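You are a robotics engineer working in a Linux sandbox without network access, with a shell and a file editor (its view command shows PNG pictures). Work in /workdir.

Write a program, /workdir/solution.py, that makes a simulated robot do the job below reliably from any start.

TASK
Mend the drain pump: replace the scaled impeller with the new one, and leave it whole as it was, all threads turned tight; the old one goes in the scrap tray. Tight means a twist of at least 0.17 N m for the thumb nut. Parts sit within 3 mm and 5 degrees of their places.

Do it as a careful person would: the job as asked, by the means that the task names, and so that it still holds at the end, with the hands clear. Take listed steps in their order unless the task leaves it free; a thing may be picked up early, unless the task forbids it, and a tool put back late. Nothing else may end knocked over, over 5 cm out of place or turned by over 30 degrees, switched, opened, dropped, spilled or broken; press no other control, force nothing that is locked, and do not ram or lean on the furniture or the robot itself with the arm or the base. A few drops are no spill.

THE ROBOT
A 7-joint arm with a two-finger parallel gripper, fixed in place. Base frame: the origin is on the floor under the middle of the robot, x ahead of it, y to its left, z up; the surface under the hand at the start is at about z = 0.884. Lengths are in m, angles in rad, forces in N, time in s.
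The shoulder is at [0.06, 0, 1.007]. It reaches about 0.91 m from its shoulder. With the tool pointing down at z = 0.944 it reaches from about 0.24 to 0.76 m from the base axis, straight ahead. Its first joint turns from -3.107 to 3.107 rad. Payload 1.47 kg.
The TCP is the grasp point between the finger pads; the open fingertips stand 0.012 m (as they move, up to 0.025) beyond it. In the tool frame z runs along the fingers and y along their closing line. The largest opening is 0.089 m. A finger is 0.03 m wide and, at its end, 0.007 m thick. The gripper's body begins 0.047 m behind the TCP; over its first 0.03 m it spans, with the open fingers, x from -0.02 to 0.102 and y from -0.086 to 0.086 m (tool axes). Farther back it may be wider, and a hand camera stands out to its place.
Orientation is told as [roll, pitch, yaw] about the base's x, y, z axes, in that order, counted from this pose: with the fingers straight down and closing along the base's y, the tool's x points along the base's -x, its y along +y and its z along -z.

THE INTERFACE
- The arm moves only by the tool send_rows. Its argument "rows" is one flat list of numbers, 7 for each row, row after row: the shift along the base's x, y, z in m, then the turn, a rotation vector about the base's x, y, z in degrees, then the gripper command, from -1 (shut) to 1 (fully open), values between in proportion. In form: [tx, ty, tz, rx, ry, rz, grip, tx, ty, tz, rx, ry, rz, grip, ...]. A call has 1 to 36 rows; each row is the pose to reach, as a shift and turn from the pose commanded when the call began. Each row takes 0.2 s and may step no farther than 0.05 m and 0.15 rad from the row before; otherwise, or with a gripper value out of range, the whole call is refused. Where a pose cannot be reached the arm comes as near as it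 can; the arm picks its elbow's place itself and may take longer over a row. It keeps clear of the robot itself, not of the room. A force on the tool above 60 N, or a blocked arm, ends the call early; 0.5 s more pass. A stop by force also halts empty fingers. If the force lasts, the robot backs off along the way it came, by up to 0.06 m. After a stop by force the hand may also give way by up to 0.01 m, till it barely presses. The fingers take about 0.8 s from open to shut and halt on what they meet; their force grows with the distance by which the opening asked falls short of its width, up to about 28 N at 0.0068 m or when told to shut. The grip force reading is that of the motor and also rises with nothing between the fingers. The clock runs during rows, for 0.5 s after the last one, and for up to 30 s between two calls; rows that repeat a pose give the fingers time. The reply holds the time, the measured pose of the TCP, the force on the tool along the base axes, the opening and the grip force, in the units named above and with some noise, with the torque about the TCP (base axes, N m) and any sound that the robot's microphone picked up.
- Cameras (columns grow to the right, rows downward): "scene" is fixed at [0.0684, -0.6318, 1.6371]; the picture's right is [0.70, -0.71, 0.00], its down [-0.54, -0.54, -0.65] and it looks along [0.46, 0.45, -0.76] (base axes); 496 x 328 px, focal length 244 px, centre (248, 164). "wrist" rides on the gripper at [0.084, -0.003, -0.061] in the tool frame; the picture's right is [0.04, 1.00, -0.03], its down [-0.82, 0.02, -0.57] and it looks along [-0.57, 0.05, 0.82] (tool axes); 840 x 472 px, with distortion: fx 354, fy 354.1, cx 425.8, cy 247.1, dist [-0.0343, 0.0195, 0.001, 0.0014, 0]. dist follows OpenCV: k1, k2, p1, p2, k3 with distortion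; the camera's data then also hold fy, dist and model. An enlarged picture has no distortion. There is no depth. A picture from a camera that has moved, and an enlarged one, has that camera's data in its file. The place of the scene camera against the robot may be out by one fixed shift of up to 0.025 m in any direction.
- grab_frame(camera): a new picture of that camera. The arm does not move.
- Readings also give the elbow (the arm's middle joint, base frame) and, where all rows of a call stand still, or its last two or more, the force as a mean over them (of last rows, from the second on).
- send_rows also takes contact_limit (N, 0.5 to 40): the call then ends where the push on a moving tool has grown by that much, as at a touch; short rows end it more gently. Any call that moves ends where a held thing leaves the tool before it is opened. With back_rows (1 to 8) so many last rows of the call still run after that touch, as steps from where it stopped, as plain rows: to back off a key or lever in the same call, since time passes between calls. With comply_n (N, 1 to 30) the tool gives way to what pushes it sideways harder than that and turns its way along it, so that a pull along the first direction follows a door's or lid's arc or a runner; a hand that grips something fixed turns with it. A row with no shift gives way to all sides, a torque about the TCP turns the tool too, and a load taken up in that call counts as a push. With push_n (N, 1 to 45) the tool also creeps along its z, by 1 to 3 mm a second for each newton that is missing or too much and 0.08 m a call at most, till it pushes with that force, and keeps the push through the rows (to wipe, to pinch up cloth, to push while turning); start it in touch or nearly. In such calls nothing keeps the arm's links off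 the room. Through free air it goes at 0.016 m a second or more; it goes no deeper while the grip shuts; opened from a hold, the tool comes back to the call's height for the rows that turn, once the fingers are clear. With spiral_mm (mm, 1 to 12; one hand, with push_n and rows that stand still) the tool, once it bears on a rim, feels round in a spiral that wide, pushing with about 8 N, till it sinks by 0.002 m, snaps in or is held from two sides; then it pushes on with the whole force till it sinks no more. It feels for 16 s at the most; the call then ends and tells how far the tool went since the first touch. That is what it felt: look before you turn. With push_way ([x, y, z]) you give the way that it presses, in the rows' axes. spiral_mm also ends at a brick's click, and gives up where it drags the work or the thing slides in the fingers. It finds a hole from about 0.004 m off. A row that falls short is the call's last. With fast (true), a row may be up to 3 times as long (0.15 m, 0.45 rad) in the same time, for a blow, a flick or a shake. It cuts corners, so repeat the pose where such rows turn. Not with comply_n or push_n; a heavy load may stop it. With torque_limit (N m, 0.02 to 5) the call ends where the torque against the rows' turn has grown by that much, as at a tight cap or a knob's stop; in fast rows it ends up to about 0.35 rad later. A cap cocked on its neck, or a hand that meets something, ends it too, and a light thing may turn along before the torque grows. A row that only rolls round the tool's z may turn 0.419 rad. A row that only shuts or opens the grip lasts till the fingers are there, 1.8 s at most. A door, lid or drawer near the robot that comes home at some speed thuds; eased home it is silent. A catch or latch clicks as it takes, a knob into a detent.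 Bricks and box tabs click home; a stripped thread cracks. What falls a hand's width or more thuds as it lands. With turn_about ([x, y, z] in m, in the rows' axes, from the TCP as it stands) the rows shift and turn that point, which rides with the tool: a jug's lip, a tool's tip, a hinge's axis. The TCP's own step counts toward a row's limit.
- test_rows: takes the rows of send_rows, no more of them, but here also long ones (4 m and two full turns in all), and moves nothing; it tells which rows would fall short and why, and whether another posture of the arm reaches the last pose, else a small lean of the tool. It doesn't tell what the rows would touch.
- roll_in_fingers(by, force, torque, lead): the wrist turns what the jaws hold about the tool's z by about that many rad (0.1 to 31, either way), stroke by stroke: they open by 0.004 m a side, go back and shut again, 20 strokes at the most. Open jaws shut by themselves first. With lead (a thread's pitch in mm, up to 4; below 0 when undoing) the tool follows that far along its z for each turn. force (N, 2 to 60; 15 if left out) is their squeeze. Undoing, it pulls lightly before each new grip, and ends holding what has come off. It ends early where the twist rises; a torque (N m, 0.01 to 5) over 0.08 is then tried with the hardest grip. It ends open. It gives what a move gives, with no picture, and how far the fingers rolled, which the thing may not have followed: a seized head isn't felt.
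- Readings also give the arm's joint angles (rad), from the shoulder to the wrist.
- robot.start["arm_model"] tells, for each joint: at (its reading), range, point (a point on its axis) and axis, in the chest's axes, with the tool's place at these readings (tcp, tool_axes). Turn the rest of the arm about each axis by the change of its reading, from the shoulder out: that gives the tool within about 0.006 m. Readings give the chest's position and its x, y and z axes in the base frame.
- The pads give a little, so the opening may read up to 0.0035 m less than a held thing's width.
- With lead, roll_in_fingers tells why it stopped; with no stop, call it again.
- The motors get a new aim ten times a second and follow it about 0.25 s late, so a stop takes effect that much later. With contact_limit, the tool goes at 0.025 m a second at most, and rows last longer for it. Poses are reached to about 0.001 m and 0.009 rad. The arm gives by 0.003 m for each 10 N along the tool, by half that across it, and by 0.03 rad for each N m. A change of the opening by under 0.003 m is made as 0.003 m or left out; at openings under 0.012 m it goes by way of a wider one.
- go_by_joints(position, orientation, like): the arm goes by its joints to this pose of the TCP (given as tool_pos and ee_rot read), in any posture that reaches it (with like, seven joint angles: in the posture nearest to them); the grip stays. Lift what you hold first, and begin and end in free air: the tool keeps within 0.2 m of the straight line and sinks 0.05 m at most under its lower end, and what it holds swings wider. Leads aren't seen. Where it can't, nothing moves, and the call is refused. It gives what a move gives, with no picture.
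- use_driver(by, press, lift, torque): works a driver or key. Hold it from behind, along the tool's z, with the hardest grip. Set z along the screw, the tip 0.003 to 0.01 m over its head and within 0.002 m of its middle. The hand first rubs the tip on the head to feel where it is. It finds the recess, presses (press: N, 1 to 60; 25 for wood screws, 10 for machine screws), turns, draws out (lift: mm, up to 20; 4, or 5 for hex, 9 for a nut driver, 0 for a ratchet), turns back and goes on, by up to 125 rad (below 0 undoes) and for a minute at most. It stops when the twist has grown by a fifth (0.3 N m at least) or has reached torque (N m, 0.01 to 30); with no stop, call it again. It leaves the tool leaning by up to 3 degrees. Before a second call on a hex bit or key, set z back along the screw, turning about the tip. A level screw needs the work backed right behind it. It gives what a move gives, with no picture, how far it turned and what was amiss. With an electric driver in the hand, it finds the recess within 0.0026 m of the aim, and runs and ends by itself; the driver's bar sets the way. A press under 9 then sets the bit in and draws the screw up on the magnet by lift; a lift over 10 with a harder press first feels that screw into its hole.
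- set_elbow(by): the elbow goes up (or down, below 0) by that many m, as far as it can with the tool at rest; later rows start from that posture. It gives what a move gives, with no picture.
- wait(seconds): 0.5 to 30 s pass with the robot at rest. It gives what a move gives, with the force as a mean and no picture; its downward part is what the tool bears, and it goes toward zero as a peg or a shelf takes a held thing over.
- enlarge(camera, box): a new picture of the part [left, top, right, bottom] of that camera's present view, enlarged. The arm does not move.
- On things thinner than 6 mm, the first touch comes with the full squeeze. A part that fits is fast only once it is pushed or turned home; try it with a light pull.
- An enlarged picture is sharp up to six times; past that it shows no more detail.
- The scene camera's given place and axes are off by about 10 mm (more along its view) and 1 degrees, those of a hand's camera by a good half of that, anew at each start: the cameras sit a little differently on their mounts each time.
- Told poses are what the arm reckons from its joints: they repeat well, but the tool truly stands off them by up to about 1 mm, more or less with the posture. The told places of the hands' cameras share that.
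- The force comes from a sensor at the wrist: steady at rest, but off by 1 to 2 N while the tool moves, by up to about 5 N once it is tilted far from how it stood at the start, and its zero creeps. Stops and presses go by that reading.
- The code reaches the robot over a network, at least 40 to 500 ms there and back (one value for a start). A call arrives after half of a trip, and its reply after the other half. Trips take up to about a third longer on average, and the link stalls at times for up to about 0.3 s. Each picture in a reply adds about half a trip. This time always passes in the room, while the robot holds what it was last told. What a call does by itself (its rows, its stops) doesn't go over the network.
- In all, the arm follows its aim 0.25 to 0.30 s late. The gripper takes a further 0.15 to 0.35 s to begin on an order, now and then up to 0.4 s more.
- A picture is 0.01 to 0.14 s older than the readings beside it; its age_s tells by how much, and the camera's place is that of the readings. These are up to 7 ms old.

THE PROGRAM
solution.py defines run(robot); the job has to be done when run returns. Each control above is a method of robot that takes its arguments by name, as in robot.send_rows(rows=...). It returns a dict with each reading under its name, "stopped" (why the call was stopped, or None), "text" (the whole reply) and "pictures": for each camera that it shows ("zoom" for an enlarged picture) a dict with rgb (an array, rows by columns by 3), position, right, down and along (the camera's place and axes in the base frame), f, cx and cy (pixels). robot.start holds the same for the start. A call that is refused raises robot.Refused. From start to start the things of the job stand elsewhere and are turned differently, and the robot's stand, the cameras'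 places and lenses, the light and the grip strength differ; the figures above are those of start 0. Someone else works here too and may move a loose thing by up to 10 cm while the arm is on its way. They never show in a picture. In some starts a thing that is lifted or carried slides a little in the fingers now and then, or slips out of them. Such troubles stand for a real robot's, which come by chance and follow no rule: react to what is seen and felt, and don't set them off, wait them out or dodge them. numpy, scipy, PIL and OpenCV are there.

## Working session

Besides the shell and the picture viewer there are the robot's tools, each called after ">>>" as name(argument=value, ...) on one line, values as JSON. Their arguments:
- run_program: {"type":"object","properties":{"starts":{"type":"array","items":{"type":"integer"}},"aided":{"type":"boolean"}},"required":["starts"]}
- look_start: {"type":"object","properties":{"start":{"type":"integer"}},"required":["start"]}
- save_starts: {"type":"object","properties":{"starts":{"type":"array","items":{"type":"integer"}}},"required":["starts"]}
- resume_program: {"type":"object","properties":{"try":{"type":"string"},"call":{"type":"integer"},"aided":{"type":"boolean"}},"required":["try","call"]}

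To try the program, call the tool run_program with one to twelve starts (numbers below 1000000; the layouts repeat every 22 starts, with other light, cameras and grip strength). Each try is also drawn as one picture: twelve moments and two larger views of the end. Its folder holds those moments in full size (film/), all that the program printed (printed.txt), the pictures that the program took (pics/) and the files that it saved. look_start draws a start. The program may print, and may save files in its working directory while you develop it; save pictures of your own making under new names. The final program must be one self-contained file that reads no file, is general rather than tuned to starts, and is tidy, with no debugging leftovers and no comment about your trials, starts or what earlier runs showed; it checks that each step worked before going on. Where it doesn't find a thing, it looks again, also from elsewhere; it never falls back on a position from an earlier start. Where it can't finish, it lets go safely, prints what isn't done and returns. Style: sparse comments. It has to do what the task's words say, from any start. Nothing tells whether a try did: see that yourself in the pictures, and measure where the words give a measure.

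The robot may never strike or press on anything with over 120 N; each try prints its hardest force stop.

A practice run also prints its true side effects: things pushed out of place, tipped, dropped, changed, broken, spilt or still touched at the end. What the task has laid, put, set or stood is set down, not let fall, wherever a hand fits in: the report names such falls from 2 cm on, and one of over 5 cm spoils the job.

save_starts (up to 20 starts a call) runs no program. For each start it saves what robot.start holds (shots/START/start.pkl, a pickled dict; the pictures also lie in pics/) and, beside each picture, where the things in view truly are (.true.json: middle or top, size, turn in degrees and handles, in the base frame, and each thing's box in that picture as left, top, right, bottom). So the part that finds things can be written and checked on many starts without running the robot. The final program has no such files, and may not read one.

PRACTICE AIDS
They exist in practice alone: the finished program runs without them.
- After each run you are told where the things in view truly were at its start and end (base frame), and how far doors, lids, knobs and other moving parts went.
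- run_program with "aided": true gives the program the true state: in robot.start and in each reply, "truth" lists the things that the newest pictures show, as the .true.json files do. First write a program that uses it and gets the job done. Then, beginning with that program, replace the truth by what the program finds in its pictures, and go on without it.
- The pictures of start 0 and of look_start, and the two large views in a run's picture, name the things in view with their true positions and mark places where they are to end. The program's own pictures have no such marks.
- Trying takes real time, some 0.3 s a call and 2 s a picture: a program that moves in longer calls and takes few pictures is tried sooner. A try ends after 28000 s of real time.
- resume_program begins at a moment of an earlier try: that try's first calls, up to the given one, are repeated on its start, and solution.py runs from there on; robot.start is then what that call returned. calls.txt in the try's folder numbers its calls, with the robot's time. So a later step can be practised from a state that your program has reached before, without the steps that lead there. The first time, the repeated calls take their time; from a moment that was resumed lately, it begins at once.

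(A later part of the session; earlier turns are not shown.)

```bash
cd /workdir && cat src/b3_parts.py src/c_arm.py
```

```text
STUDS = [heading(k * 2 * np.pi / 3) for k in range(3)]
LEVEL = np.eye(3)[:2]
OUTLET = (-20, 0, 16.6), (-62.1, 0, 16.6), 8.7


@dataclass(eq=False)
class Part:
    name: str
    shape: Shape
    colour: object  # that tells it from its surroundings
    tint: object  # that it has in any light
    seat: np.ndarray  # of its foot, from the motor's foot
    entry: float  # how far over its seat it first meets the pump
    grip: np.ndarray  # height of the fingertips on it, and its width there
    side_grip: np.ndarray  # height and width where it is taken when it has fallen over
    tilts: tuple  # in which it can come to rest, in degrees
    weight: float = 1.8  # at the most, in newtons
    push: float = 0.0  # that takes it home
    keyed: bool = False  # whether it has to be turned like the motor
    seated: bool = True
    lost: bool = False
    fit: Fit = None  # where it was last seen off the pump
    tried: tuple = ()  # yaws at which the hand has failed to get it
    wound: float = 0.0  # how far a nut has been turned onto its stud

    def middle(self, fit):
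        return fit.foot + fit.axes @ self.shape.middle

    def points(self, fit):
        return fit.foot + self.shape.points @ fit.axes.T

    def turns(self, fit):
        """The axes round which a turn shows."""
        return fit.axes.T[:3 if self.keyed else 2]

    def distinct(self, fits):
        """The best fit of each way of lying, the best first."""
        kept, telling = [], [0, 2] if self.keyed else [2]
        for fit in ranked(fits):
            if all(np.diag(fit.axes.T @ other.axes)[telling].min() < 0.7 for other in kept):
                kept.append(fit)
        return kept

    def stances(self):
        for tilt in self.tilts:
            yaws = range(0, 360, 6 if self.keyed else 20 if tilt % 180 else 360)
            # On its side the housing rolls till the outlet touches the ground.
            spins = (-106, 106) if self.keyed and tilt % 180 else (0,)
            for yaw, spin in itertools.product(yaws, spins):
                yield Rotation.from_euler("ZYZ", [yaw, tilt, spin], degrees=True).as_matrix()

    def propped(self, upright):
        """The ways in which it may lean on something after a fall."""
        most, step, spins = (0.51, 0.125, np.arange(-2, 3) * 0.12) if self.keyed else (2.5, 0.22, [0])
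        return [turned(lean) @ turned(UP * spin) @ upright
                for lean in grid(0, most, step) if np.linalg.norm(lean) < most for spin in spins]


def post(radius, low, high, place=np.zeros(3)):
    return place + UP * low, place + UP * high, radius


def model(mm):
    """The motor, points on its base, and the parts. Sizes are in millimetres; x points away from the outlet."""
    studs = [1000 * STUD_CIRCLE * way for way in STUDS]
    ears, holes = [], []
    for way, (z, facing) in itertools.product(STUDS, ((3.6, 1), (0, -1))):
        corners = [way * out + np.cross(UP, way) * side + UP * z
                   for out, side in ((27, 8.4), (45.2, 8.4), (45.2, -8.4), (27, -8.4))]
        ears += [(a, b, facing) for a, b in zip(corners, corners[1:])]
        holes.append((1000 * STUD_CIRCLE * way + UP * z, 3.1, facing))
    motor = Shape(mm, [post(46.3, 39, 45.2), post(2.3, 45.2, 75.5)] + [post(2.4, 45.2, 92.5, stud) for stud in studs],
                  [(UP * 45.3, 21.9, 1)])
    base = mm * np.concatenate([grid(np.array(middle), half, min(half, 6)) for middle, half in (
        ((0, 12, 4), 54), ((0, -12, 4), 54), ((0, -42, 34), 24), ((-41, 11.5, 68), 2.5), ((-41, -11.5, 68), 2.5))])
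    plate = Shape(mm, [post(28.5, 0.1, 3.6), post(17.7, 3.6, 17.4)],
                  [(UP * 17.4, 14.2, 1), (UP * 0, 14.2, -1), *holes], ears)
    housing = Shape(mm, [post(26.1, 0.1, 34.2), post(13.2, 34.2, 58.6), OUTLET], [(UP * 58.6, 9.3, 1), (UP * 0, 22, -1)])
    nut = Shape(mm, [post(12.1, 16.8, 26.5), post(7.55, 0, 16.8)], [(UP * 26.5, 2.7, 1), (UP * 0, 2.7, -1)])
    cap = Shape(mm, [post(6.5, 0.1, 12.7)], [(UP * 14.3, 5.3, 1), (UP * 0, 2.7, -1)])
    impeller = Shape(mm, [post(18.6, 0.2, 2.5), post(6.35, 2.5, 18.6)], [(UP * 18.3, 3.2, 1), (UP * 0, 3.2, -1)])

    def sized(**lengths):
        return {name: mm * np.array(length) for name, length in lengths.items()}

    on_shaft = dict(sized(seat=UP * 49.4, entry=27, grip=(13.4, 12.6), side_grip=(3, 37)), tilts=(0, 90, 150, 180))
    return motor, base, [
        *(Part("thumb nut", nut, golden, brass, tilts=(0, 76, 180),
               **sized(seat=stud + UP * 83.3, entry=10.2, grip=(20.5, 23.5), side_grip=(20.5, 23.5)))
          for stud in studs),
        Part("clamp plate", plate, dark_grey, drab, tilts=(0, 180), weight=2.8, push=8, keyed=True,
             **sized(seat=UP * 79.3, entry=25, grip=(7, 35.2), side_grip=(7, 35.2))),
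        Part("pump housing", housing, dark_grey, drab, tilts=(0, 90), weight=3.2, push=8, keyed=True,
             **sized(seat=UP * 45.1, entry=20, grip=(44, 26.2), side_grip=(57, 26.2))),
        Part("shaft cap", cap, red, red, tilts=(0, 90, 180), push=8,
             **sized(seat=UP * 68.7, entry=7.5, grip=(2.5, 12.6), side_grip=(8, 12.6))),
        Part("scaled impeller", impeller, speckled, drab, **on_shaft),
        Part("new impeller", impeller, green, green, push=4, seated=False, lost=True, **on_shaft)]


WIDEST = 0.089
FINGER = 0.0244  # from the TCP to the tips of nearly shut fingers
PAD = 0.015  # half the width of a finger
ROLL_LIMIT = 2.6
UPRIGHT = np.zeros(2)
GIVE = 0.0005  # of the arm along the tool, for each newton
# The hand as boxes: along the tool's x, outward from a pad's face, and back from the tips.
HAND = np.array([[[-PAD, -0.005, 0], [PAD, 0.007, 0.04]],
                 [[-PAD, -0.005, 0.012], [PAD, 0.022, 0.08]],
                 [[-0.02, -1, 0.045], [0.02, 0.042, 0.12]],
                 [[-0.02, -1, 0.071], [0.102, 0.042, 0.14]],
                 [[-0.042, -1, 0.1], [0.045, 0.042, 0.3]]])


def clearance(points, tips, axes, width):
    """How far the hand stays from the nearest of these points."""
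    x, y, z = ((points - tips) @ axes).T
    local = np.stack([x, np.abs(y) - width / 2, -z], -1)
    return min(np.maximum(low - local, local - high).max(1).min() for low, high in HAND)


def pitched(yaw, angle):
    """The lean that takes the hand away from its camera's side."""
    return angle * heading(yaw + np.pi / 2)[:2]


def reach(z, lean=0.0):
    """How far from the shoulder's axis the tips get at this height, when they lean outward."""
    hand, offset, span = 0.2712, 0.076, 0.639
    rise = z + hand * np.cos(lean) - offset * np.sin(lean) - SHOULDER[2]
    return np.sqrt(span ** 2 - rise ** 2) + hand * np.sin(lean) + offset * np.cos(lean)


def outward(point):
    return heading(bearing(point - SHOULDER))


def in_reach(point, lean=UPRIGHT):
    out = outward(point)
    return point - out * max(0.0, apart(point, SHOULDER) - reach(point[2], lean[0] * out[1] - lean[1] * out[0]))


def lean_to_reach(point):
    needed = next((a for a in np.arange(0, 0.7, 0.02) if reach(point[2], a) >= apart(point, SHOULDER)), 0.7)
    return needed * np.cross(outward(point), UP)[:2]


class Arm:
    """Moves the fingertips. A pose is their place, the yaw counted on through whole turns, and the lean."""

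    def __init__(self, robot):
        self.robot, self.reading = robot, robot.start
        self.pose, self.width = self._felt(0.0), WIDEST
        self.free_readings, self.zero, self.heard = 1, np.zeros(2), ""
        self.correction, self.white = np.zeros(6), None
        self.lens = robot.start["pictures"]["wrist"]
        view = View(self.lens)
        self.camera_place = self.axes.T @ (view.eye - self.tip)
        self.camera_axes = self.axes.T @ view.axes

    @property
    def axes(self):
        return Rotation.from_euler("xyz", self.reading["ee_rot"]).as_matrix() @ TOOL_DOWN

    @property
    def tip(self):
        return np.array(self.reading["tool_pos"], float) + FINGER * self.axes[:, 2]

    @property
    def aim(self):
        return self.pose[:3].copy()

    @property
    def yaw(self):
        return self.pose[3]

    @property
    def force(self):
        return np.array(self.reading.get("mean force", self.reading["wrist_force"]), float)

    @property
    def push(self):
        return self.force[2] - self.zero[0]

    @property
    def twist(self):
        return self.reading["ft_torque"][2] - self.zero[1]

    @property
    def opening(self):
        return self.reading["opening"]

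    @property
    def roll(self):
        return self.reading["joint angles"][6]

    @property
    def swivel(self):
        """How far the shoulder has wound itself away from the posture with the elbow on top."""
        joints = self.reading["joint angles"]
        return max(abs(joints[0] - bearing(self.tip - SHOULDER)), abs(joints[2]) / 1.5)

    @property
    def fingers(self):
        """The corners of both fingers, which draw back as they open."""
        corners = np.array([(x, self.opening / 2 + y * (0.007 + 0.3 * back), -back - 1.57 * self.opening ** 2)
                            for x in (-PAD, PAD) for y in (0, 1) for back in (0, 0.06)])
        return [self.tip + corners * [1, side, 1] @ self.axes.T for side in (-1, 1)]

    def tare(self):
        self.zero = np.array([self.force[2], self.reading["ft_torque"][2]])

    def yaw_for(self, roll, place):
        """The yaw at which the last joint stands at about this angle."""
        level = self.yaw + self.roll
        level += wrap(np.pi + bearing(self.aim - SHOULDER) - level)
        return level + wrap(bearing(place - SHOULDER) - bearing(self.aim - SHOULDER)) - roll

    def yaw_like(self, yaw, period, roll, place):
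        """Of the yaws that equal this one but for whole periods, the one nearest to that angle of the last joint."""
        near = self.yaw_for(roll, place)
        return near + wrap(yaw - near, period)

    def go(self, *legs, **options):
        """Runs straight legs; tells whether they were run to their end."""
        steps = []
        here, width = self.pose, self.width
        for leg in legs:
            lean = leg.get("lean", UPRIGHT if np.linalg.norm(here[4:]) < 0.015 else here[4:])
            there = np.array([*leg.get("to", here[:3]), leg.get("yaw", here[3]), *lean])
            width = leg.get("width", width)
            change = there - here
            tilt = np.linalg.norm(change[4:])
            count = max(1, int(np.ceil(max(
                (np.linalg.norm(change[:3]) + FINGER * tilt) / leg.get("step", 0.04),
                np.hypot(change[3], 2 * tilt) / leg.get("turn", 0.38 if options.get("fast") else 0.13)))))
            steps += [(here + change * k / count, width) for k in range(1, count + 1)]
            steps += [(there, width)] * leg.get("hold", 0)
            here = there
        return all(self._send(steps[first:first + 36], options) for first in range(0, len(steps), 36))

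    def grip(self, width, hold=0):
        self._send([(self.pose, width)] * (1 + hold), {})
        return self.opening

    def lower(self, place, limit=2.0, step=0.002):
        """Sinks gently toward the place; tells whether it came to bear on something."""
        for stops in range(8):
            if self.go(dict(to=place, step=step, hold=1), contact_limit=limit + 0.5 * stops):
                return self.push > limit
            place = at_height(self.aim, place[2])
            self.go(dict(to=self.aim - UP * 0.001, hold=2))
            if self.push > 0.8:
                return True
        raise Trouble("the hand does not get down to its place")

    def press(self, force):
        """Sinks or rises a little, till the hand bears down with about this force."""
        for _ in range(7):
            missing = force - self.push
            if abs(missing) < 1.8:
                break
            self.go(dict(to=self.aim - UP * np.clip(missing * GIVE, -0.005, 0.004), step=0.002, hold=2))

    def _felt(self, near_yaw):
        lean = lean_of(-self.axes[:, 2])
        yaw = bearing(-turned([*lean, 0.0]).T @ self.axes[:, 0])
        return np.array([*self.tip, near_yaw + wrap(yaw - near_yaw), *lean])

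    def _send(self, steps, options):
        before = tool_axes(self.yaw, self.pose[4:])
        rows = []
        for pose, width in steps:
            axes = tool_axes(pose[3], pose[4:])
            rows += [*(pose[:3] - self.aim - FINGER * (axes - before)[:, 2]),
                     *Rotation.from_matrix(axes @ before.T).as_rotvec(degrees=True),
                     np.clip(2 * width / WIDEST - 1, -1, 1)]
        unrolled = self.yaw + self.roll - bearing(self.aim)
        self.reading = self.robot.send_rows(rows=[round(float(x), 7) for x in rows], **options)
        self.heard += self.reading["text"].partition("heard:")[2]
        whole = not self.reading["stopped"] and "out of reach" not in self.reading["text"]
        pose, self.width = steps[-1]
        felt = self._felt(unrolled - self.roll + bearing(self.tip))
        moved = np.linalg.norm(pose[:3] - self.aim) > 0.002 or abs(pose[3] - self.yaw) > 0.3
        # After a stop the commanded pose is unknown: it is learnt again from readings in free air.
        if not whole:
            self.pose, self.free_readings = felt, 0
        elif moved and np.linalg.norm(self.force) < 1.5:
            self.free_readings += 1
            self.pose = pose + (felt - pose) / min(self.free_readings + 0.3, 4)
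        else:
            self.pose = pose
        return whole

    def go_upright(self, place, yaw):
        """Goes by the joints into the posture with the elbow on top; tells whether there was a way."""
        posture = [bearing(place), 0.0, 0.0, 1.4, 0.0, 1.7, float(wrap(np.pi + bearing(place) - yaw))]
        try:
            self.reading = self.robot.go_by_joints(position=[float(x) for x in place + FINGER * UP],
                                                   orientation=[0.0, 0.0, float(wrap(yaw))], like=posture)
        except self.robot.Refused:
            return False
        self.pose, self.free_readings = self._felt(yaw), 0
        return True

    def look(self):
        return View(self.robot.grab_frame(camera="wrist")["pictures"]["wrist"], self.correction, self.white)

    def look_at(self, point, radius):
        """An enlarged view of the ball of this radius round the point."""
        right, down, along = (self.axes @ self.camera_axes).T
        view = View(dict(self.lens, position=self.tip + self.axes @ self.camera_place,
                         right=right, down=down, along=along), self.correction)
        size = np.array(view.rgb.shape[1::-1])
        half = np.clip(view.focal[0] * radius / ((point - view.eye) @ view.axes[:, 2]), 40, size[1] / 2)
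        middle = np.clip(view.pixels(point), half, size - half)
        box = [int(x) for x in (*(middle - half), *(middle + half))]
        return View(self.robot.enlarge(camera="wrist", box=box)["pictures"]["zoom"], self.correction, self.white)
```

```bash
cd /workdir && cat src/d_bench.py
```

```text
def overlook(azimuth, out=0.41):
    return at_height(SHOULDER + out * heading(azimuth), BENCH + 0.28)


def measure_nuts(arm, bores):
    """Learns how the hand's camera sits, from views round the nuts and a touch on one. Gives their tops."""
    sightings = []
    for roll, back, up in ((2.6, 0.06, 0.1), (1.3, 0.03, 0.03), (0, -0.02, 0.06), (-1.3, 0.03, 0.05),
                           (-2.6, -0.005, 0.03)):
        middle = bores.mean(0)
        yaw = arm.yaw_for(roll, middle)
        arm.go(dict(to=in_reach(middle - heading(yaw) * back + UP * up), yaw=yaw, hold=1), fast=True)
        view = arm.look_at(middle, 0.066)
        found = find_nuts(view, middle, 0.08)
        if found is not None:
            sightings.append((view.picture, view.pixels(matched(found, bores))))
        if not sightings:
            return None
        if len(sightings) > 1:
            arm.correction, bores, scatter = adjust(sightings, arm.correction, bores)
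    if len(sightings) < 4 or scatter > 2.5:
        return None
    nearest = int(np.argmin([apart(bore, SHOULDER) for bore in bores]))
    bore = bores[nearest]
    arm.go(dict(to=in_reach(bore + UP * 0.022), yaw=arm.yaw_for(-1.3, bore), width=0.008, hold=2), fast=True)
    arm.tare()
    if not arm.lower(bore - UP * 0.03, 3):
        return None
    arm.correction, bores, _ = adjust(sightings, arm.correction, bores, (nearest, arm.tip[2]))
    arm.go(dict(to=arm.aim + UP * 0.02), dict(to=in_reach(bores.mean(0) + UP * 0.03), width=0.06, hold=2))
    return bores + UP * BORE_SINK


def find_pump(arm):
    azimuths = pump_bearings([View(picture) for picture in arm.robot.start["pictures"].values()]) or [0.0]
    for azimuth, aside in itertools.product(azimuths, (0.0, -0.3, 0.3)):
        arm.correction, arm.white = np.zeros(6), None
        if not arm.go_upright(overlook(azimuth + aside), azimuth + aside + 0.4):
            continue
        view = arm.look()
        arm.white = view.white
        bores = find_nuts(view, at_height(SHOULDER + 0.6 * heading(azimuth), BENCH + NUT_TOP), 0.22, 0.0008)
        tops = None if bores is None else measure_nuts(arm, bores)
        if tops is not None:
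            return tops
        arm.go(dict(to=in_reach(at_height(arm.aim, overlook(azimuth)[2])), width=WIDEST))
    raise Trouble("the pump is not to be seen")


class Bench:
    """Knows where the pump, its parts and the tray are, and takes the hand from one to another."""

    def __init__(self, arm):
        self.arm, self.held, self.hold, self.headroom = arm, None, None, 0.014
        self.tray = self.plan = self.room = self.first_view = None
        tops = find_pump(arm)
        middle = tops.mean(0)
        size = np.mean([apart(top, middle) for top in tops]) / STUD_CIRCLE
        self.mm, self.board = size / 1000, tops[:, 2].min() - NUT_TOP * size
        self.motor, self.base, self.parts = model(self.mm)
        *self.nuts, self.plate, self.housing, self.cap, self.old, self.new = self.parts
        sight, foot = self.sight(middle - UP * 0.03, 0.07), at_height(middle, self.board)
        self.pump = self.home = best(
            refine(sight, self.assembly(), Fit(0, foot, turned(UP * bearing(top - middle))), LEVEL, UP)
            for top in tops)

    def height(self, mm):
        return self.board + mm * self.mm

    def assembly(self):
        shape = self.motor
        for part in self.parts:
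            if part.seated:
                shape = shape.joined(part.shape, part.seat)
        return shape

    def seat(self, part):
        return self.pump.foot + self.pump.axes @ part.seat

    def pose(self, part):
        if part is self.held:
            return Fit(self.hold.score, self.arm.tip + self.arm.axes @ self.hold.foot, self.arm.axes @ self.hold.axes)
        return self.pump._replace(foot=self.seat(part)) if part.seated else part.fit

    def note_held(self, part, fit):
        axes = self.arm.axes
        self.held, part.seated, part.wound = part, False, 0.0
        self.hold = Fit(fit.score, axes.T @ (fit.foot - self.arm.tip), axes.T @ fit.axes)

    def note_lost(self, part):
        part.fit, part.seated, part.lost = self.pose(part), False, True
        self.held = None

    def note_clinging(self):
        """Counts the plate as a piece of the housing, which is then held by the end of its inlet."""
        housing, plate = self.housing, self.plate
        housing.shape = housing.shape.joined(plate.shape, plate.seat - housing.seat)
        housing.grip[0] = 52.6 * self.mm
        self.parts.remove(plate)

    def obstacles(self, but):
        points = [self.pump.foot + np.concatenate([self.motor.points, self.base]) @ self.pump.axes.T]
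        points += [part.points(self.pose(part)) for part in self.parts if part is not but and not part.lost]
        if self.tray is not None:
            rim = self.tray + UP * TRAY_HEIGHT / 2
            points += [line(a, b, 0.008) for a, b in zip(rim, np.roll(rim, 1, 0))]
        return np.concatenate(points)

    def out_from_under(self, points):
        """The shift that takes these points out from under the motor's rim."""
        covered = self.motor.radius + 0.002 - min(apart(point, self.pump.foot) for point in points)
        low = points[:, 2].max() < self.height(40)
        return low * max(covered, 0) * heading(bearing(points.mean(0) - self.pump.foot))

    def safe_height(self):
        hang = self.arm.tip[2] - self.held.points(self.pose(self.held))[:, 2].min() if self.held else 0.0
        return self.obstacles(self.held)[:, 2].max() + self.headroom + max(hang, 0.0)

    def travel(self, place, yaw, lean=UPRIGHT, width=None):
        """Goes up and across, and feels its way down. An arm that has wound itself up is set right on the way."""
        arm, safe = self.arm, self.safe_height()
        z, pace = max(safe, place[2]), dict(step=0.022, turn=0.25) if self.held else {}
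        up = [dict(pace, to=in_reach(at_height(arm.aim, z), arm.pose[4:]))] if arm.aim[2] < z - 0.003 else []
        across = [dict(pace, to=in_reach(at_height(place, z), lean), yaw=yaw, lean=lean, width=width or arm.width),
                  dict(to=in_reach(at_height(place, max(place[2], safe - 0.01)), lean), hold=2)]
        if not self.get_to(*up, *across, fast=True) or abs(arm.reading["joint angles"][0]) > 2.6:
            self.unwind()
            self.get_to(*across, fast=True)
        if place[2] < safe - 0.01:
            self.get_to(dict(to=in_reach(place, lean), step=0.005, hold=2), contact_limit=8)
        if np.linalg.norm(arm.tip - in_reach(place, lean)) > 0.008:
            raise Trouble("the hand does not get to its place")
        arm.tare()

    def get_to(self, *legs, **options):
        arrived = self.arm.go(*legs, **options) or np.linalg.norm(self.arm.tip - legs[-1]["to"]) < 0.005
        stop = self.arm.reading["stopped"]
        if stop and "left the tool" not in stop and "fast" in options:
            self.headroom = 0.05
        if stop:
            raise Trouble(f"the hand was stopped on its way ({stop})")
        return arrived

    def unwind(self):
        """Draws the hand back to where the shoulder is free to swing round."""
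        arm, place = self.arm, overlook(bearing(self.arm.aim - SHOULDER))
        arm.go(dict(to=in_reach(at_height(arm.aim, place[2]), arm.pose[4:]), step=0.022), dict(to=place, step=0.022))
        arm.go_upright(place, arm.yaw_for(0, place))

    def sight(self, point, radius):
        return Sight(self.arm.look_at(point, radius), point, self.arm.fingers)

    def withdraw(self):
        place = overlook(bearing(self.home.foot - SHOULDER), max(0.33, apart(self.home.foot, SHOULDER) - 0.24))
        yaw = self.arm.yaw_for(2.75, place)
        self.travel(place, yaw, width=None if self.held else WIDEST)
        if self.arm.swivel > 0.4:
            self.arm.go_upright(place, yaw)

    def survey(self):
        """Notes the tray and the free room, from over the front of the board."""
        self.withdraw()
        view = self.arm.look()
        self.first_view = self.first_view or view
        self.plan = Plan(view, self.pump.foot, 0.36, 0.002)
        self.room = free_room(self.plan)
        self.place_tray(view)

    def views(self):
        """Wide views from the front, the sides and behind."""
        self.withdraw()
        yield self.arm.look()
        for roll, back in ((-1.5, 0.07), (1.5, 0.07), (0.0, 0.0), (-2.6, 0.15), (2.0, 0.2), (0.0, -0.1)):
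            yaw = self.arm.yaw_for(roll, self.pump.foot)
            self.travel(at_height(self.pump.foot, self.height(190)) - back * heading(yaw), yaw)
            yield self.arm.look()

    def place_tray(self, view):
        corners = find_tray(view, self.pump.foot)
        if corners is not None:
            self.tray = corners
        return corners is not None

    def place_pump(self, sight, wide=False):
        """Notes where a sight shows the pump; tells whether it does."""
        shape, fit = self.assembly(), self.pump
        for half, swing, step in [(0.12, np.pi, 0.003)] * wide + [(0.008, 0.24, 0.001)]:
            fit = best([sight.search(shape, grid(fit.foot, half, step), turned(UP * turn) @ fit.axes, 0.7 * step)
                        for turn in np.arange(-swing, swing + 0.001, 40 * step)])
        fit = best(refine(sight, shape, start, LEVEL, UP) for start in (fit, self.pump))
        if fit.score > 0.24:
            self.pump = fit
        return fit.score > 0.24

    def check_pump(self):
        """Measures the pump from where the hand is. If it has to be sought, the step is begun anew."""
        middle = at_height(self.pump.foot, self.height(80))
        if not self.place_pump(self.sight(middle, 0.062)):
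            found = any(self.place_pump(self.sight(middle, 0.17), wide=True) for _ in self.views())
            raise Trouble("the pump has shifted" if found else "the pump is not to be seen")

    def has_risen(self, part, rise):
        sight = self.sight(part.middle(self.pose(part)), 0.062)
        stayed, risen = (sight.search(part.shape, grid(self.seat(part) + UP * up, 0.002, 0.0005), self.pump.axes)
                         for up in (0, rise))
        return risen.score > stayed.score

    def confirm(self, part, shifts=LEVEL):
        """Measures a loose part where it should be; tells whether it is there."""
        fit = part.fit
        sight = self.sight(part.middle(fit), min(part.shape.radius + 0.017, 0.068))
        swings = part.keyed or 0.3 < tilt_of(fit.axes[:, 2]) < 2.9
        start = best(sight.search(part.shape, grid(fit.foot, 0.01, 0.001), turned(UP * turn) @ fit.axes)
                     for turn in ((-0.1, -0.05, 0, 0.05, 0.1) if swings else (0,)))
        found = refine(sight, part.shape, start, shifts, [UP] * swings)
        part.lost = found.score < min(0.28 if part.keyed else 0.42, 0.7 * fit.score)
        if not part.lost:
            part.fit = self.by_outlet(part, sight, found)
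        return part.fit is found

    def by_outlet(self, part, sight, fit):
        """Turns a fit of the housing round its axis if the outlet plainly shows elsewhere."""
        if part is not self.housing:
            return fit
        sight.cover(part.points(fit)[np.linalg.norm(part.shape.points[:, :2], axis=1) < 0.031])
        outlet, feet = Shape(self.mm, [OUTLET]), grid(fit.foot, 0.001, 0.0005)
        fits = [sight.search(outlet, feet, fit.axes @ turned(UP * turn)) for turn in np.arange(0, 2 * np.pi, 0.015)]
        here = best(other for other in fits if other.axes[:, 0] @ fit.axes[:, 0] > 0.98)
        return fit._replace(axes=best(fits).axes) if best(fits).score > max(0.45, 2 * here.score) else fit

    def seek(self, part):
        """Looks for a part all round the pump, in whatever way it lies."""
        for rank, view in enumerate(self.views()):
            glimpses = []
            for point in self.leads(part, view, self.first_view if part.fit and not rank else None):
                glimpses.append(self.glimpse(part, point))
                if glimpses[-1][1][0].score > (0.45 if part.keyed else 0.6):
                    break
            for sight, fits in sorted(glimpses, key=lambda glimpse: -glimpse[1][0].score)[:2]:
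                if fits[0].score > 0.24:
                    fit = self.cross_check(part, sight, fits)
                    if fit.score > (0.27 if part.keyed else 0.3):
                        part.fit, part.lost, part.seated = fit, False, self.on_seat(part, fit)
                        return
        raise Trouble(f"the {part.name} is not to be seen")

    def may_rest(self, part, fit):
        lowest = part.points(fit)[:, 2].min() - self.board
        return -0.015 < lowest < (0.11 if apart(fit.foot, self.pump.foot) < 0.09 else 0.03)

    def on_seat(self, part, fit):
        """Whether a part that has fallen sits on its pin again."""
        seat = self.seat(part)
        return (apart(fit.foot, seat) < 0.003 and tilt_of(fit.axes[:, 2]) < 0.1
                and fit.foot[2] - seat[2] < (0.011 if part in self.nuts else 0.004)
                and (part is not self.housing or fit.axes[:, 0] @ self.pump.axes[:, 0] > 0.98))

    def sight_for(self, part, point, radius):
        """A sight that leaves out what cannot belong to a lost part."""
        known = [(other.shape, other.fit) for other in self.parts if not (other.seated or other.lost)]
        return self.sight(point, radius).sift(part.tint, [(self.assembly(), self.pump), *known])

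    def leads(self, part, view, earlier):
        """Spots of the part's colour and size, above all new ones, and the places under where it was lost."""
        near = part.middle(part.fit) if part.fit else self.pump.foot
        below = at_height(near, self.board + part.shape.middle[2] - 0.004)
        plan = Plan(view, below, 0.36, 0.0015)
        colour, radius = part.colour(plan.rgb) * plan.seen, min(part.shape.radius, 0.03)
        if earlier:
            new = change(plan, Plan(earlier, below, 0.36, 0.0015)) * plan.seen
            colour = 0.3 * colour + 0.35 * new * (colour + part.tint(plan.rgb))
        score = plan.ring_mean(colour, 0, radius) - plan.ring_mean(colour, 1.9 * radius, 2.6 * radius)
        score *= (1 - plan.distance(near) / 0.6) * (plan.distance(SHOULDER) < 0.84)
        for other in self.parts:
            if other.colour is part.colour and not other.lost:
                score *= plan.distance(view.slide(other.middle(self.pose(other)), below[2])) > radius
        leads = [point for _, point in plan.peaks(score, 1.2 * radius, 0.04, 5)] + [below]
        if part.fit and apart(near, self.pump.foot) < 0.09:
            leads.append(view.slide(self.seat(part) + part.shape.middle + UP * 0.01, below[2]))
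        return leads

    def glimpse(self, part, point):
        """An enlarged sight toward the point, and the ways of lying that suit it best."""
        sight = self.sight_for(part, point, part.shape.radius + 0.035)
        poses = [(point, axes) for axes in part.stances()]
        for up in (0.04, 0.065, 0.09):
            place = sight.view.slide(point, point[2] + up)
            if apart(place, self.pump.foot) < 0.07:
                poses += [(place, axes) for axes in (*part.stances(), *part.propped(self.pump.axes))]
        half, step = (0.033, 0.0018) if part.keyed else (0.015, 0.001)
        shifts = grid(0, half, step)
        fits = [sight.search(part.shape, place - axes @ part.shape.middle + shifts, axes, 0.7 * step)
                for place, axes in poses]
        fits = {id(fit): fit for fit in ranked(fits)[:3] + part.distinct(fits)[:5]}.values()
        return sight, ranked(refine(sight, part.shape, fit, np.eye(3), part.turns(fit)) for fit in fits)

    def cross_check(self, part, first, fits):
        """Settles the height and the stance by a second sight from another side."""
        arm, middle = self.arm, part.middle(fits[0])
        ray, away = unit(middle - first.view.eye), unit(at_height(middle - self.pump.foot, 0))
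        yaw = max((arm.yaw_for(roll, middle) for roll in np.arange(-2.4, 2.5, 0.4)),
                  key=lambda yaw: -max(unit(0.6 * heading(yaw) - UP) @ ray, 0.8) - 0.08 * heading(yaw) @ away)
        self.travel(at_height(middle, max(self.height(124), middle[2] + 0.06)) - 0.035 * heading(yaw), yaw)
        second = self.sight_for(part, middle, part.shape.radius + 0.03)
        aside = unit(np.cross(ray, middle - second.view.eye))
        across = np.outer(np.arange(-3, 4) / 1000, aside)
        shifts = np.concatenate([across + ray * farther for farther in np.arange(-0.035, 0.035, 0.001)])

        def settled(fit):
            fit = second.search(part.shape, fit.foot + shifts, fit.axes)
            fit = refine(second, part.shape, fit, [ray, aside], part.turns(fit))
            if tilt_of(fit.axes[:, 2]) < 0.08:
                upright = fit._replace(axes=turned(UP * bearing(fit.axes[:, 0])))
                fit = refine(second, part.shape, upright, [ray, aside])
            check = first.search(part.shape, fit.foot + across, fit.axes)
            check = refine(first, part.shape, check, [aside, np.cross(ray, aside)])
            tinted = ramp(max(sight.tinted_share(part.points(fit)) for sight in (first, second)), 0.2, 0.5)
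            return fit._replace(score=self.may_rest(part, fit) * tinted * (fit.score + check.score) / 2)

        def evidence(fit):
            unturned = fit.axes[:, 0] @ part.fit.axes[:, 0] if part.keyed else 0.0
            return (fit.score + 0.04 * unturned - 0.2) * len(second.visible(part.shape, fit.foot, fit.axes, 0.002)[0])

        return max(map(settled, fits), key=evidence)

    def free_spots(self, part, kept=()):
        """Places with room for a part, within easy reach and clear of the pump, the best first."""
        plan, radius = self.plan, part.shape.radius
        room = self.room if self.tray is None else np.minimum(self.room, plan.distance(self.tray.mean(0)) - 0.08)
        for other in self.parts:
            if other not in (part, self.held) and not other.seated and not other.lost:
                room = np.minimum(room, plan.distance(other.fit.foot) - other.shape.radius)
        away, out = plan.distance(self.pump.foot), plan.distance(SHOULDER)
        allowed = (room > radius / 2 + 0.012) & (away > 0.15) & (away < 0.3) & (out > 0.29) & (out < 0.62)
        for spot, size in kept:
            room = np.minimum(room, plan.distance(spot) - size)
        score = (1 + np.minimum(room - radius, 0.04) - 0.05 * away
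                 - 0.3 * np.maximum(out - min(0.58, apart(self.pump.foot, SHOULDER)), 0))
        spots = plan.peaks(score * allowed, 0.03, 0.5, 6)
        return [point for merit, point in spots if merit > spots[0][0] - 0.015]

    def parking(self, part):
        """Free spots for a part that leave room for the large parts still to come off."""
        kept = []
        for large in (self.housing, self.plate):
            if large.seated and self.old.seated:
                kept += [(spot, large.shape.radius) for spot in self.free_spots(large, kept)[:1]]
        return self.free_spots(part, kept)
```

```bash
cd /workdir && cat src/e_handle.py
```

```text
MARGIN = 0.01  # by which the fingers open wider than a part
STEEPEST = 1.15  # lean of the hand near the table, away from its camera
Grasp = namedtuple("Grasp", "offset yaw lean width gap cost")


def righting_lean(axis, yaw):
    """The lean that best stands up a part with this axis in the tool's frame, or None where no lean helps."""
    pitch = np.arctan2(axis[0], -axis[2]) % (2 * np.pi)
    if abs(axis[1]) < 0.3 and 0.4 < pitch < 3.6:
        return pitched(yaw, min(pitch, STEEPEST))
    lean = -lean_of(tool_axes(yaw) @ axis)
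    return UPRIGHT if np.linalg.norm(lean) < 0.06 else lean if np.linalg.norm(lean) < 0.75 else None


class Handling:
    """Picks loose parts up and sets them down."""

    def __init__(self, bench):
        self.bench, self.arm = bench, bench.arm
        self.gripped = 0.0

    def holding(self):
        return abs(self.arm.opening - self.gripped) < 0.0045

    def require_hold(self):
        if not self.holding():
            raise Trouble(f"the {self.bench.held.name} has left the fingers")

    def pinch(self, part, width, hold=2):
        self.gripped = width
        self.arm.grip(0, hold)
        if not self.holding():
            self.bench.note_lost(part)
            raise Trouble(f"the fingers have missed the {part.name}")

    def close_on(self, part, tips, width, short=0.0025):
        """Sinks round a part from just over it and grips it."""
        arm = self.arm
        if arm.lower(tips, 3, 0.004):
            if arm.tip[2] > tips[2] + short:
                self.bench.note_lost(part)
                raise Trouble(f"the fingers do not get round the {part.name}")
            arm.go(dict(to=arm.aim + UP * (0.0004 + GIVE * arm.push)))
        self.pinch(part, width)

    def draw_off(self, part, rise, hardest):
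        """Lifts a gripped part a little; tells whether it came without the pump, and sinks again if not."""
        arm = self.arm
        start, goal = arm.aim, arm.tip[2] + rise
        for _ in range(4):
            arm.go(dict(to=arm.aim + UP * (goal - arm.tip[2]), step=0.001, hold=3))
            if not self.holding():
                raise Trouble(f"the fingers have slid off the {part.name}")
            if -arm.push > hardest or arm.tip[2] > goal - 0.4 * rise:
                break
        if -arm.push < part.weight:
            return True
        arm.go(dict(to=start, step=0.002, hold=2))
        arm.press(0)
        return False

    def room_for(self, obstacles, tips, yaw, lean, gap):
        ground = grid(at_height(tips, self.bench.board), 0.2, 0.02)
        ground = ground[np.linalg.norm(ground - tips, axis=1) > 0.06]
        return clearance(np.concatenate([obstacles, ground]), tips, tool_axes(yaw, lean), gap)

    def holds(self, part):
        """The ways to take a loose part: the tips' place from its foot, yaw, lean, its width, and play on the pads."""
        arm, fit = self.arm, part.fit
        axis, tilt = fit.axes[:, 2], tilt_of(fit.axes[:, 2])
        yaws = [arm.yaw_for(roll, fit.foot) for roll in np.arange(-2.5, 2.6, 0.25)]
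        if tilt < 0.7:
            offset = axis * part.grip[0]
            if part.keyed:
                yaws = [bearing(fit.axes[:, 0]) + side * 2 * np.pi / 3 for side in (-1, 1)]
            leans = [lean_of(axis), lean_to_reach(fit.foot + offset + UP * 0.025),
                     pitched(bearing(fit.foot - self.bench.pump.foot), 0.35)]
            for yaw, lean in itertools.product(yaws + [bearing(axis), bearing(-axis)] * (tilt > 0.06), leans):
                axes = tool_axes(yaw, lean)
                if abs(axes[:, 1] @ axis) < 0.06:
                    yield offset + UP * 0.7 * PAD * abs(axes[:, 0] @ axis), yaw, lean, part.grip[1], (-0.01, 0.01)
            return
        if tilt < 2.9:
            yaws = [bearing(axis), bearing(-axis)]
        floor = part.points(fit)[:, 2].min() - fit.foot[2]
        for yaw, pitch in itertools.product(yaws, (0.0, -0.18, -0.36, 0.3)):
            across, _, along = tool_axes(yaw, pitched(yaw, pitch)).T
            offset = axis * part.side_grip[0] + 0.007 * across + 0.0045 * along
            if offset[2] - PAD * abs(across[2]) > floor + 0.001:
                yield offset, yaw, pitched(yaw, pitch), part.side_grip[1], (-0.018, 0.005)
        if abs(tilt - np.pi / 2) < 0.4:
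            for yaw, pitch in itertools.product(bearing(axis) + np.array([-0.5, 0.5]) * np.pi, (0.0, 0.2)):
                yield (fit.axes @ part.shape.middle - 0.003 * UP, yaw, pitched(yaw, pitch), 2 * part.shape.middle[2],
                       (-0.012, 0.012))

    def grasps(self, part):
        """Each hold as it is and, for tight corners, with the edge of the pads or a narrow gap."""
        level = self.arm.yaw_for(0, part.fit.foot)
        for offset, yaw, lean, width, play in self.holds(part):
            axis = tool_axes(yaw, lean).T @ part.fit.axes[:, 2]
            righting, roll = righting_lean(axis, 0.0), wrap(yaw - level)
            left = 3.0 if righting is None else tilt_of(tool_axes(0.0, righting) @ axis) + 0.3 * np.hypot(*righting)
            tips = part.fit.foot + offset
            cost = (0.2 * left - 0.02 * abs(roll) + 5 * (abs(roll) > 2.8)
                    + 200 * apart(in_reach(tips + UP * 0.02, lean), tips)
                    + 0.5 * sum(abs(wrap(yaw - tried)) < 0.3 for tried in part.tried))
            for shift, gap in itertools.product((0, *play), (MARGIN, 0.005)):
                yield Grasp(offset - shift * heading(yaw), level + roll, lean, width, width + gap,
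                            cost + 0.45 * (shift != 0) + 0.3 * (gap < MARGIN))

    def choose_grasp(self, part):
        """The best grasp, and the room that it leaves round the hand."""
        obstacles = self.bench.obstacles(part)
        obstacles = obstacles[np.linalg.norm(obstacles - part.fit.foot, axis=1) < 0.22]
        choices = [(grasp, self.room_for(obstacles, part.fit.foot + grasp.offset, grasp.yaw, grasp.lean, grasp.gap))
                   for grasp in self.grasps(part)]
        return max(choices, key=lambda choice: 100 * min(choice[1], 0.006) + 3 * min(choice[1], 0.04) - choice[0].cost)

    def pick(self, part):
        """Lifts a loose part, however it lies."""
        bench, arm = self.bench, self.arm
        grasp, _ = self.choose_grasp(part)
        over = part.points(part.fit)[:, 2].max()
        if apart(part.fit.foot, bench.pump.foot) < 0.08:
            over = max(over, bench.height(107))
        part.tried += (grasp.yaw,)
        bench.travel(at_height(part.fit.foot + grasp.offset, over + 0.022), grasp.yaw, grasp.lean, grasp.gap)
        if not bench.confirm(part):
            raise Trouble(f"the {part.name} is not where it was")
        tips, part.lost = part.fit.foot + grasp.offset, True
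        arm.go(dict(to=at_height(tips, over + 0.005), hold=1))
        self.close_on(part, tips, grasp.width, 0.0045)
        tips = arm.tip
        if not self.draw_off(part, 0.004, part.weight):
            raise Trouble(f"the {part.name} is caught on something")
        part.lost, part.tried = False, ()
        bench.note_held(part, part.fit._replace(foot=part.fit.foot + arm.tip - tips))
        aside = bench.out_from_under(part.points(part.fit))
        arm.go(dict(to=arm.aim + aside, step=0.004),
               dict(to=in_reach(tips + aside + UP * 0.03, grasp.lean), step=0.008, hold=2))
        self.inspect()

    def inspect(self, radius=None):
        """Measures how the held part sits in the fingers. Gives the sight, with the part covered."""
        self.require_hold()
        bench, part = self.bench, self.bench.held
        fit, closing = bench.pose(part), self.arm.axes[:, 1]
        sight = bench.sight(fit.foot if radius else part.middle(fit), radius or min(part.shape.radius + 0.02, 0.066))
        across = unit(np.cross(closing, part.middle(fit) - sight.view.eye))
        shifts = np.array([a * across + b * closing for a in range(-10, 11) for b in range(-2, 3)]) / 1000
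        starts = []
        for pitch in np.arange(-0.48, 0.5, 0.08):
            spin = turned(pitch * closing)
            starts.append(sight.search(part.shape, self.arm.tip + spin @ (fit.foot - self.arm.tip) + shifts,
                                       spin @ fit.axes))
        turns = [closing] + [fit.axes[:, 2]] * part.keyed
        found = best(refine(sight, part.shape, start, np.eye(3), turns) for start in (best(starts), fit))
        # One sight tells little of the distance, so a small shift is taken to be a slide along the fingers.
        ray, sideways = unit(part.middle(found) - sight.view.eye), self.arm.axes[:, 0]
        doubt = np.clip((part.middle(found) - part.middle(fit)) @ sideways / (ray @ sideways), -0.002, 0.002)
        found = found._replace(foot=found.foot - 0.8 * doubt * ray)
        bench.note_held(part, found if found.score > 0.25 else fit._replace(score=0.25))
        sight.cover(part.points(bench.pose(part)))
        return sight

    def landing(self, place, yaw, lean):
        """Where the tips are when the held part, or else a finger, touches down with the part over the place."""
        part, hold, axes = self.bench.held, self.bench.hold, tool_axes(yaw, lean)
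        lowest = min((part.points(hold) @ axes.T)[:, 2].min(), -PAD * abs(axes[2, 0]))
        return place - at_height(axes @ part.middle(hold), lowest)

    def release(self):
        arm = self.arm
        arm.press(0)
        self.bench.note_lost(self.bench.held)
        arm.grip(self.gripped + MARGIN)
        arm.go(dict(to=in_reach(arm.aim + UP * 0.035, arm.pose[4:]), step=0.012, hold=1))

    def set_down(self, place, yaw, lean):
        bench, arm, part = self.bench, self.arm, self.bench.held
        tips = self.landing(place, yaw, lean)
        room, bench.room = bench.room, np.minimum(bench.room, bench.plan.distance(place))
        bench.travel(tips + UP * 0.014, yaw, lean)
        self.require_hold()
        touched = arm.lower(tips - UP * 0.018)
        self.require_hold()
        if not touched or arm.tip[2] > tips[2] + 0.01:
            raise Trouble(f"the {part.name} finds no footing")
        bench.room = room
        self.release()
        tilt = tilt_of(part.fit.axes[:, 2])
        if tilt < 0.5:
            floor = part.fit.foot[2] if tilt < 0.05 else part.points(part.fit)[:, 2].min()
            part.fit = Fit(0.6, at_height(part.fit.foot, floor), turned(UP * bearing(part.fit.axes[:, 0])))
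        if np.linalg.norm(lean) > 0.5:
            bench.travel(at_height(place, bench.safe_height()), yaw)
        bench.confirm(part, LEVEL if tilt < 0.05 else np.eye(3))

    def park(self):
        """Stands the held part on a free spot, or turns it over as far as the hand can."""
        bench, arm, part = self.bench, self.arm, self.bench.held
        axis, obstacles = bench.hold.axes[:, 2], bench.obstacles(part)
        lean = righting_lean(axis, 0.0)
        if lean is None:
            # Laid with its top to one side, it can be taken the right way round next time.
            rolls = [wrap(bearing(TOOL_DOWN @ axis) + np.pi / 2, np.pi)]
        elif np.linalg.norm(lean) > 0.3 or part.keyed:
            rolls = [1.05, -1.05]
        else:
            rolls = [2.5, -2.5, 1.5, -1.5]
        choices = []
        for rank, spot in enumerate(bench.parking(part)):
            for roll in rolls:
                yaw = arm.yaw_for(roll, spot)
                pose = yaw, UPRIGHT if lean is None else righting_lean(axis, yaw)
                room = self.room_for(obstacles, self.landing(spot, *pose), *pose, self.gripped + MARGIN)
                choices.append((min(room, 0.025) - 0.001 * rank - 0.0002 * abs(roll - arm.roll), spot, *pose))
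        if not choices:
            raise Trouble(f"there is no room for the {part.name}")
        self.set_down(*max(choices, key=lambda choice: choice[0])[1:])

    def square(self):
        """Whether the held part stands straight in the fingers, near its proper place."""
        part, hold = self.bench.held, self.bench.hold
        return (hold.score > 0.25 and tilt_of(-hold.axes[:, 2]) < 0.065
                and np.linalg.norm(hold.foot - UP * part.grip[0]) < 0.004
                and (not part.keyed or abs(abs(bearing(hold.axes[:, 0])) - np.pi / 3) < 0.3))

    def let_go(self):
        """Frees the hand after a mishap, and raises it."""
        bench, arm = self.bench, self.arm
        if bench.held and self.holding():
            self.park()
        elif bench.held:
            bench.note_lost(bench.held)
        elif arm.width < arm.opening - 0.004:
            arm.grip(arm.opening + 0.008)
        arm.go(dict(to=in_reach(at_height(arm.aim, max(arm.aim[2], bench.safe_height())), arm.pose[4:]), step=0.015))
```

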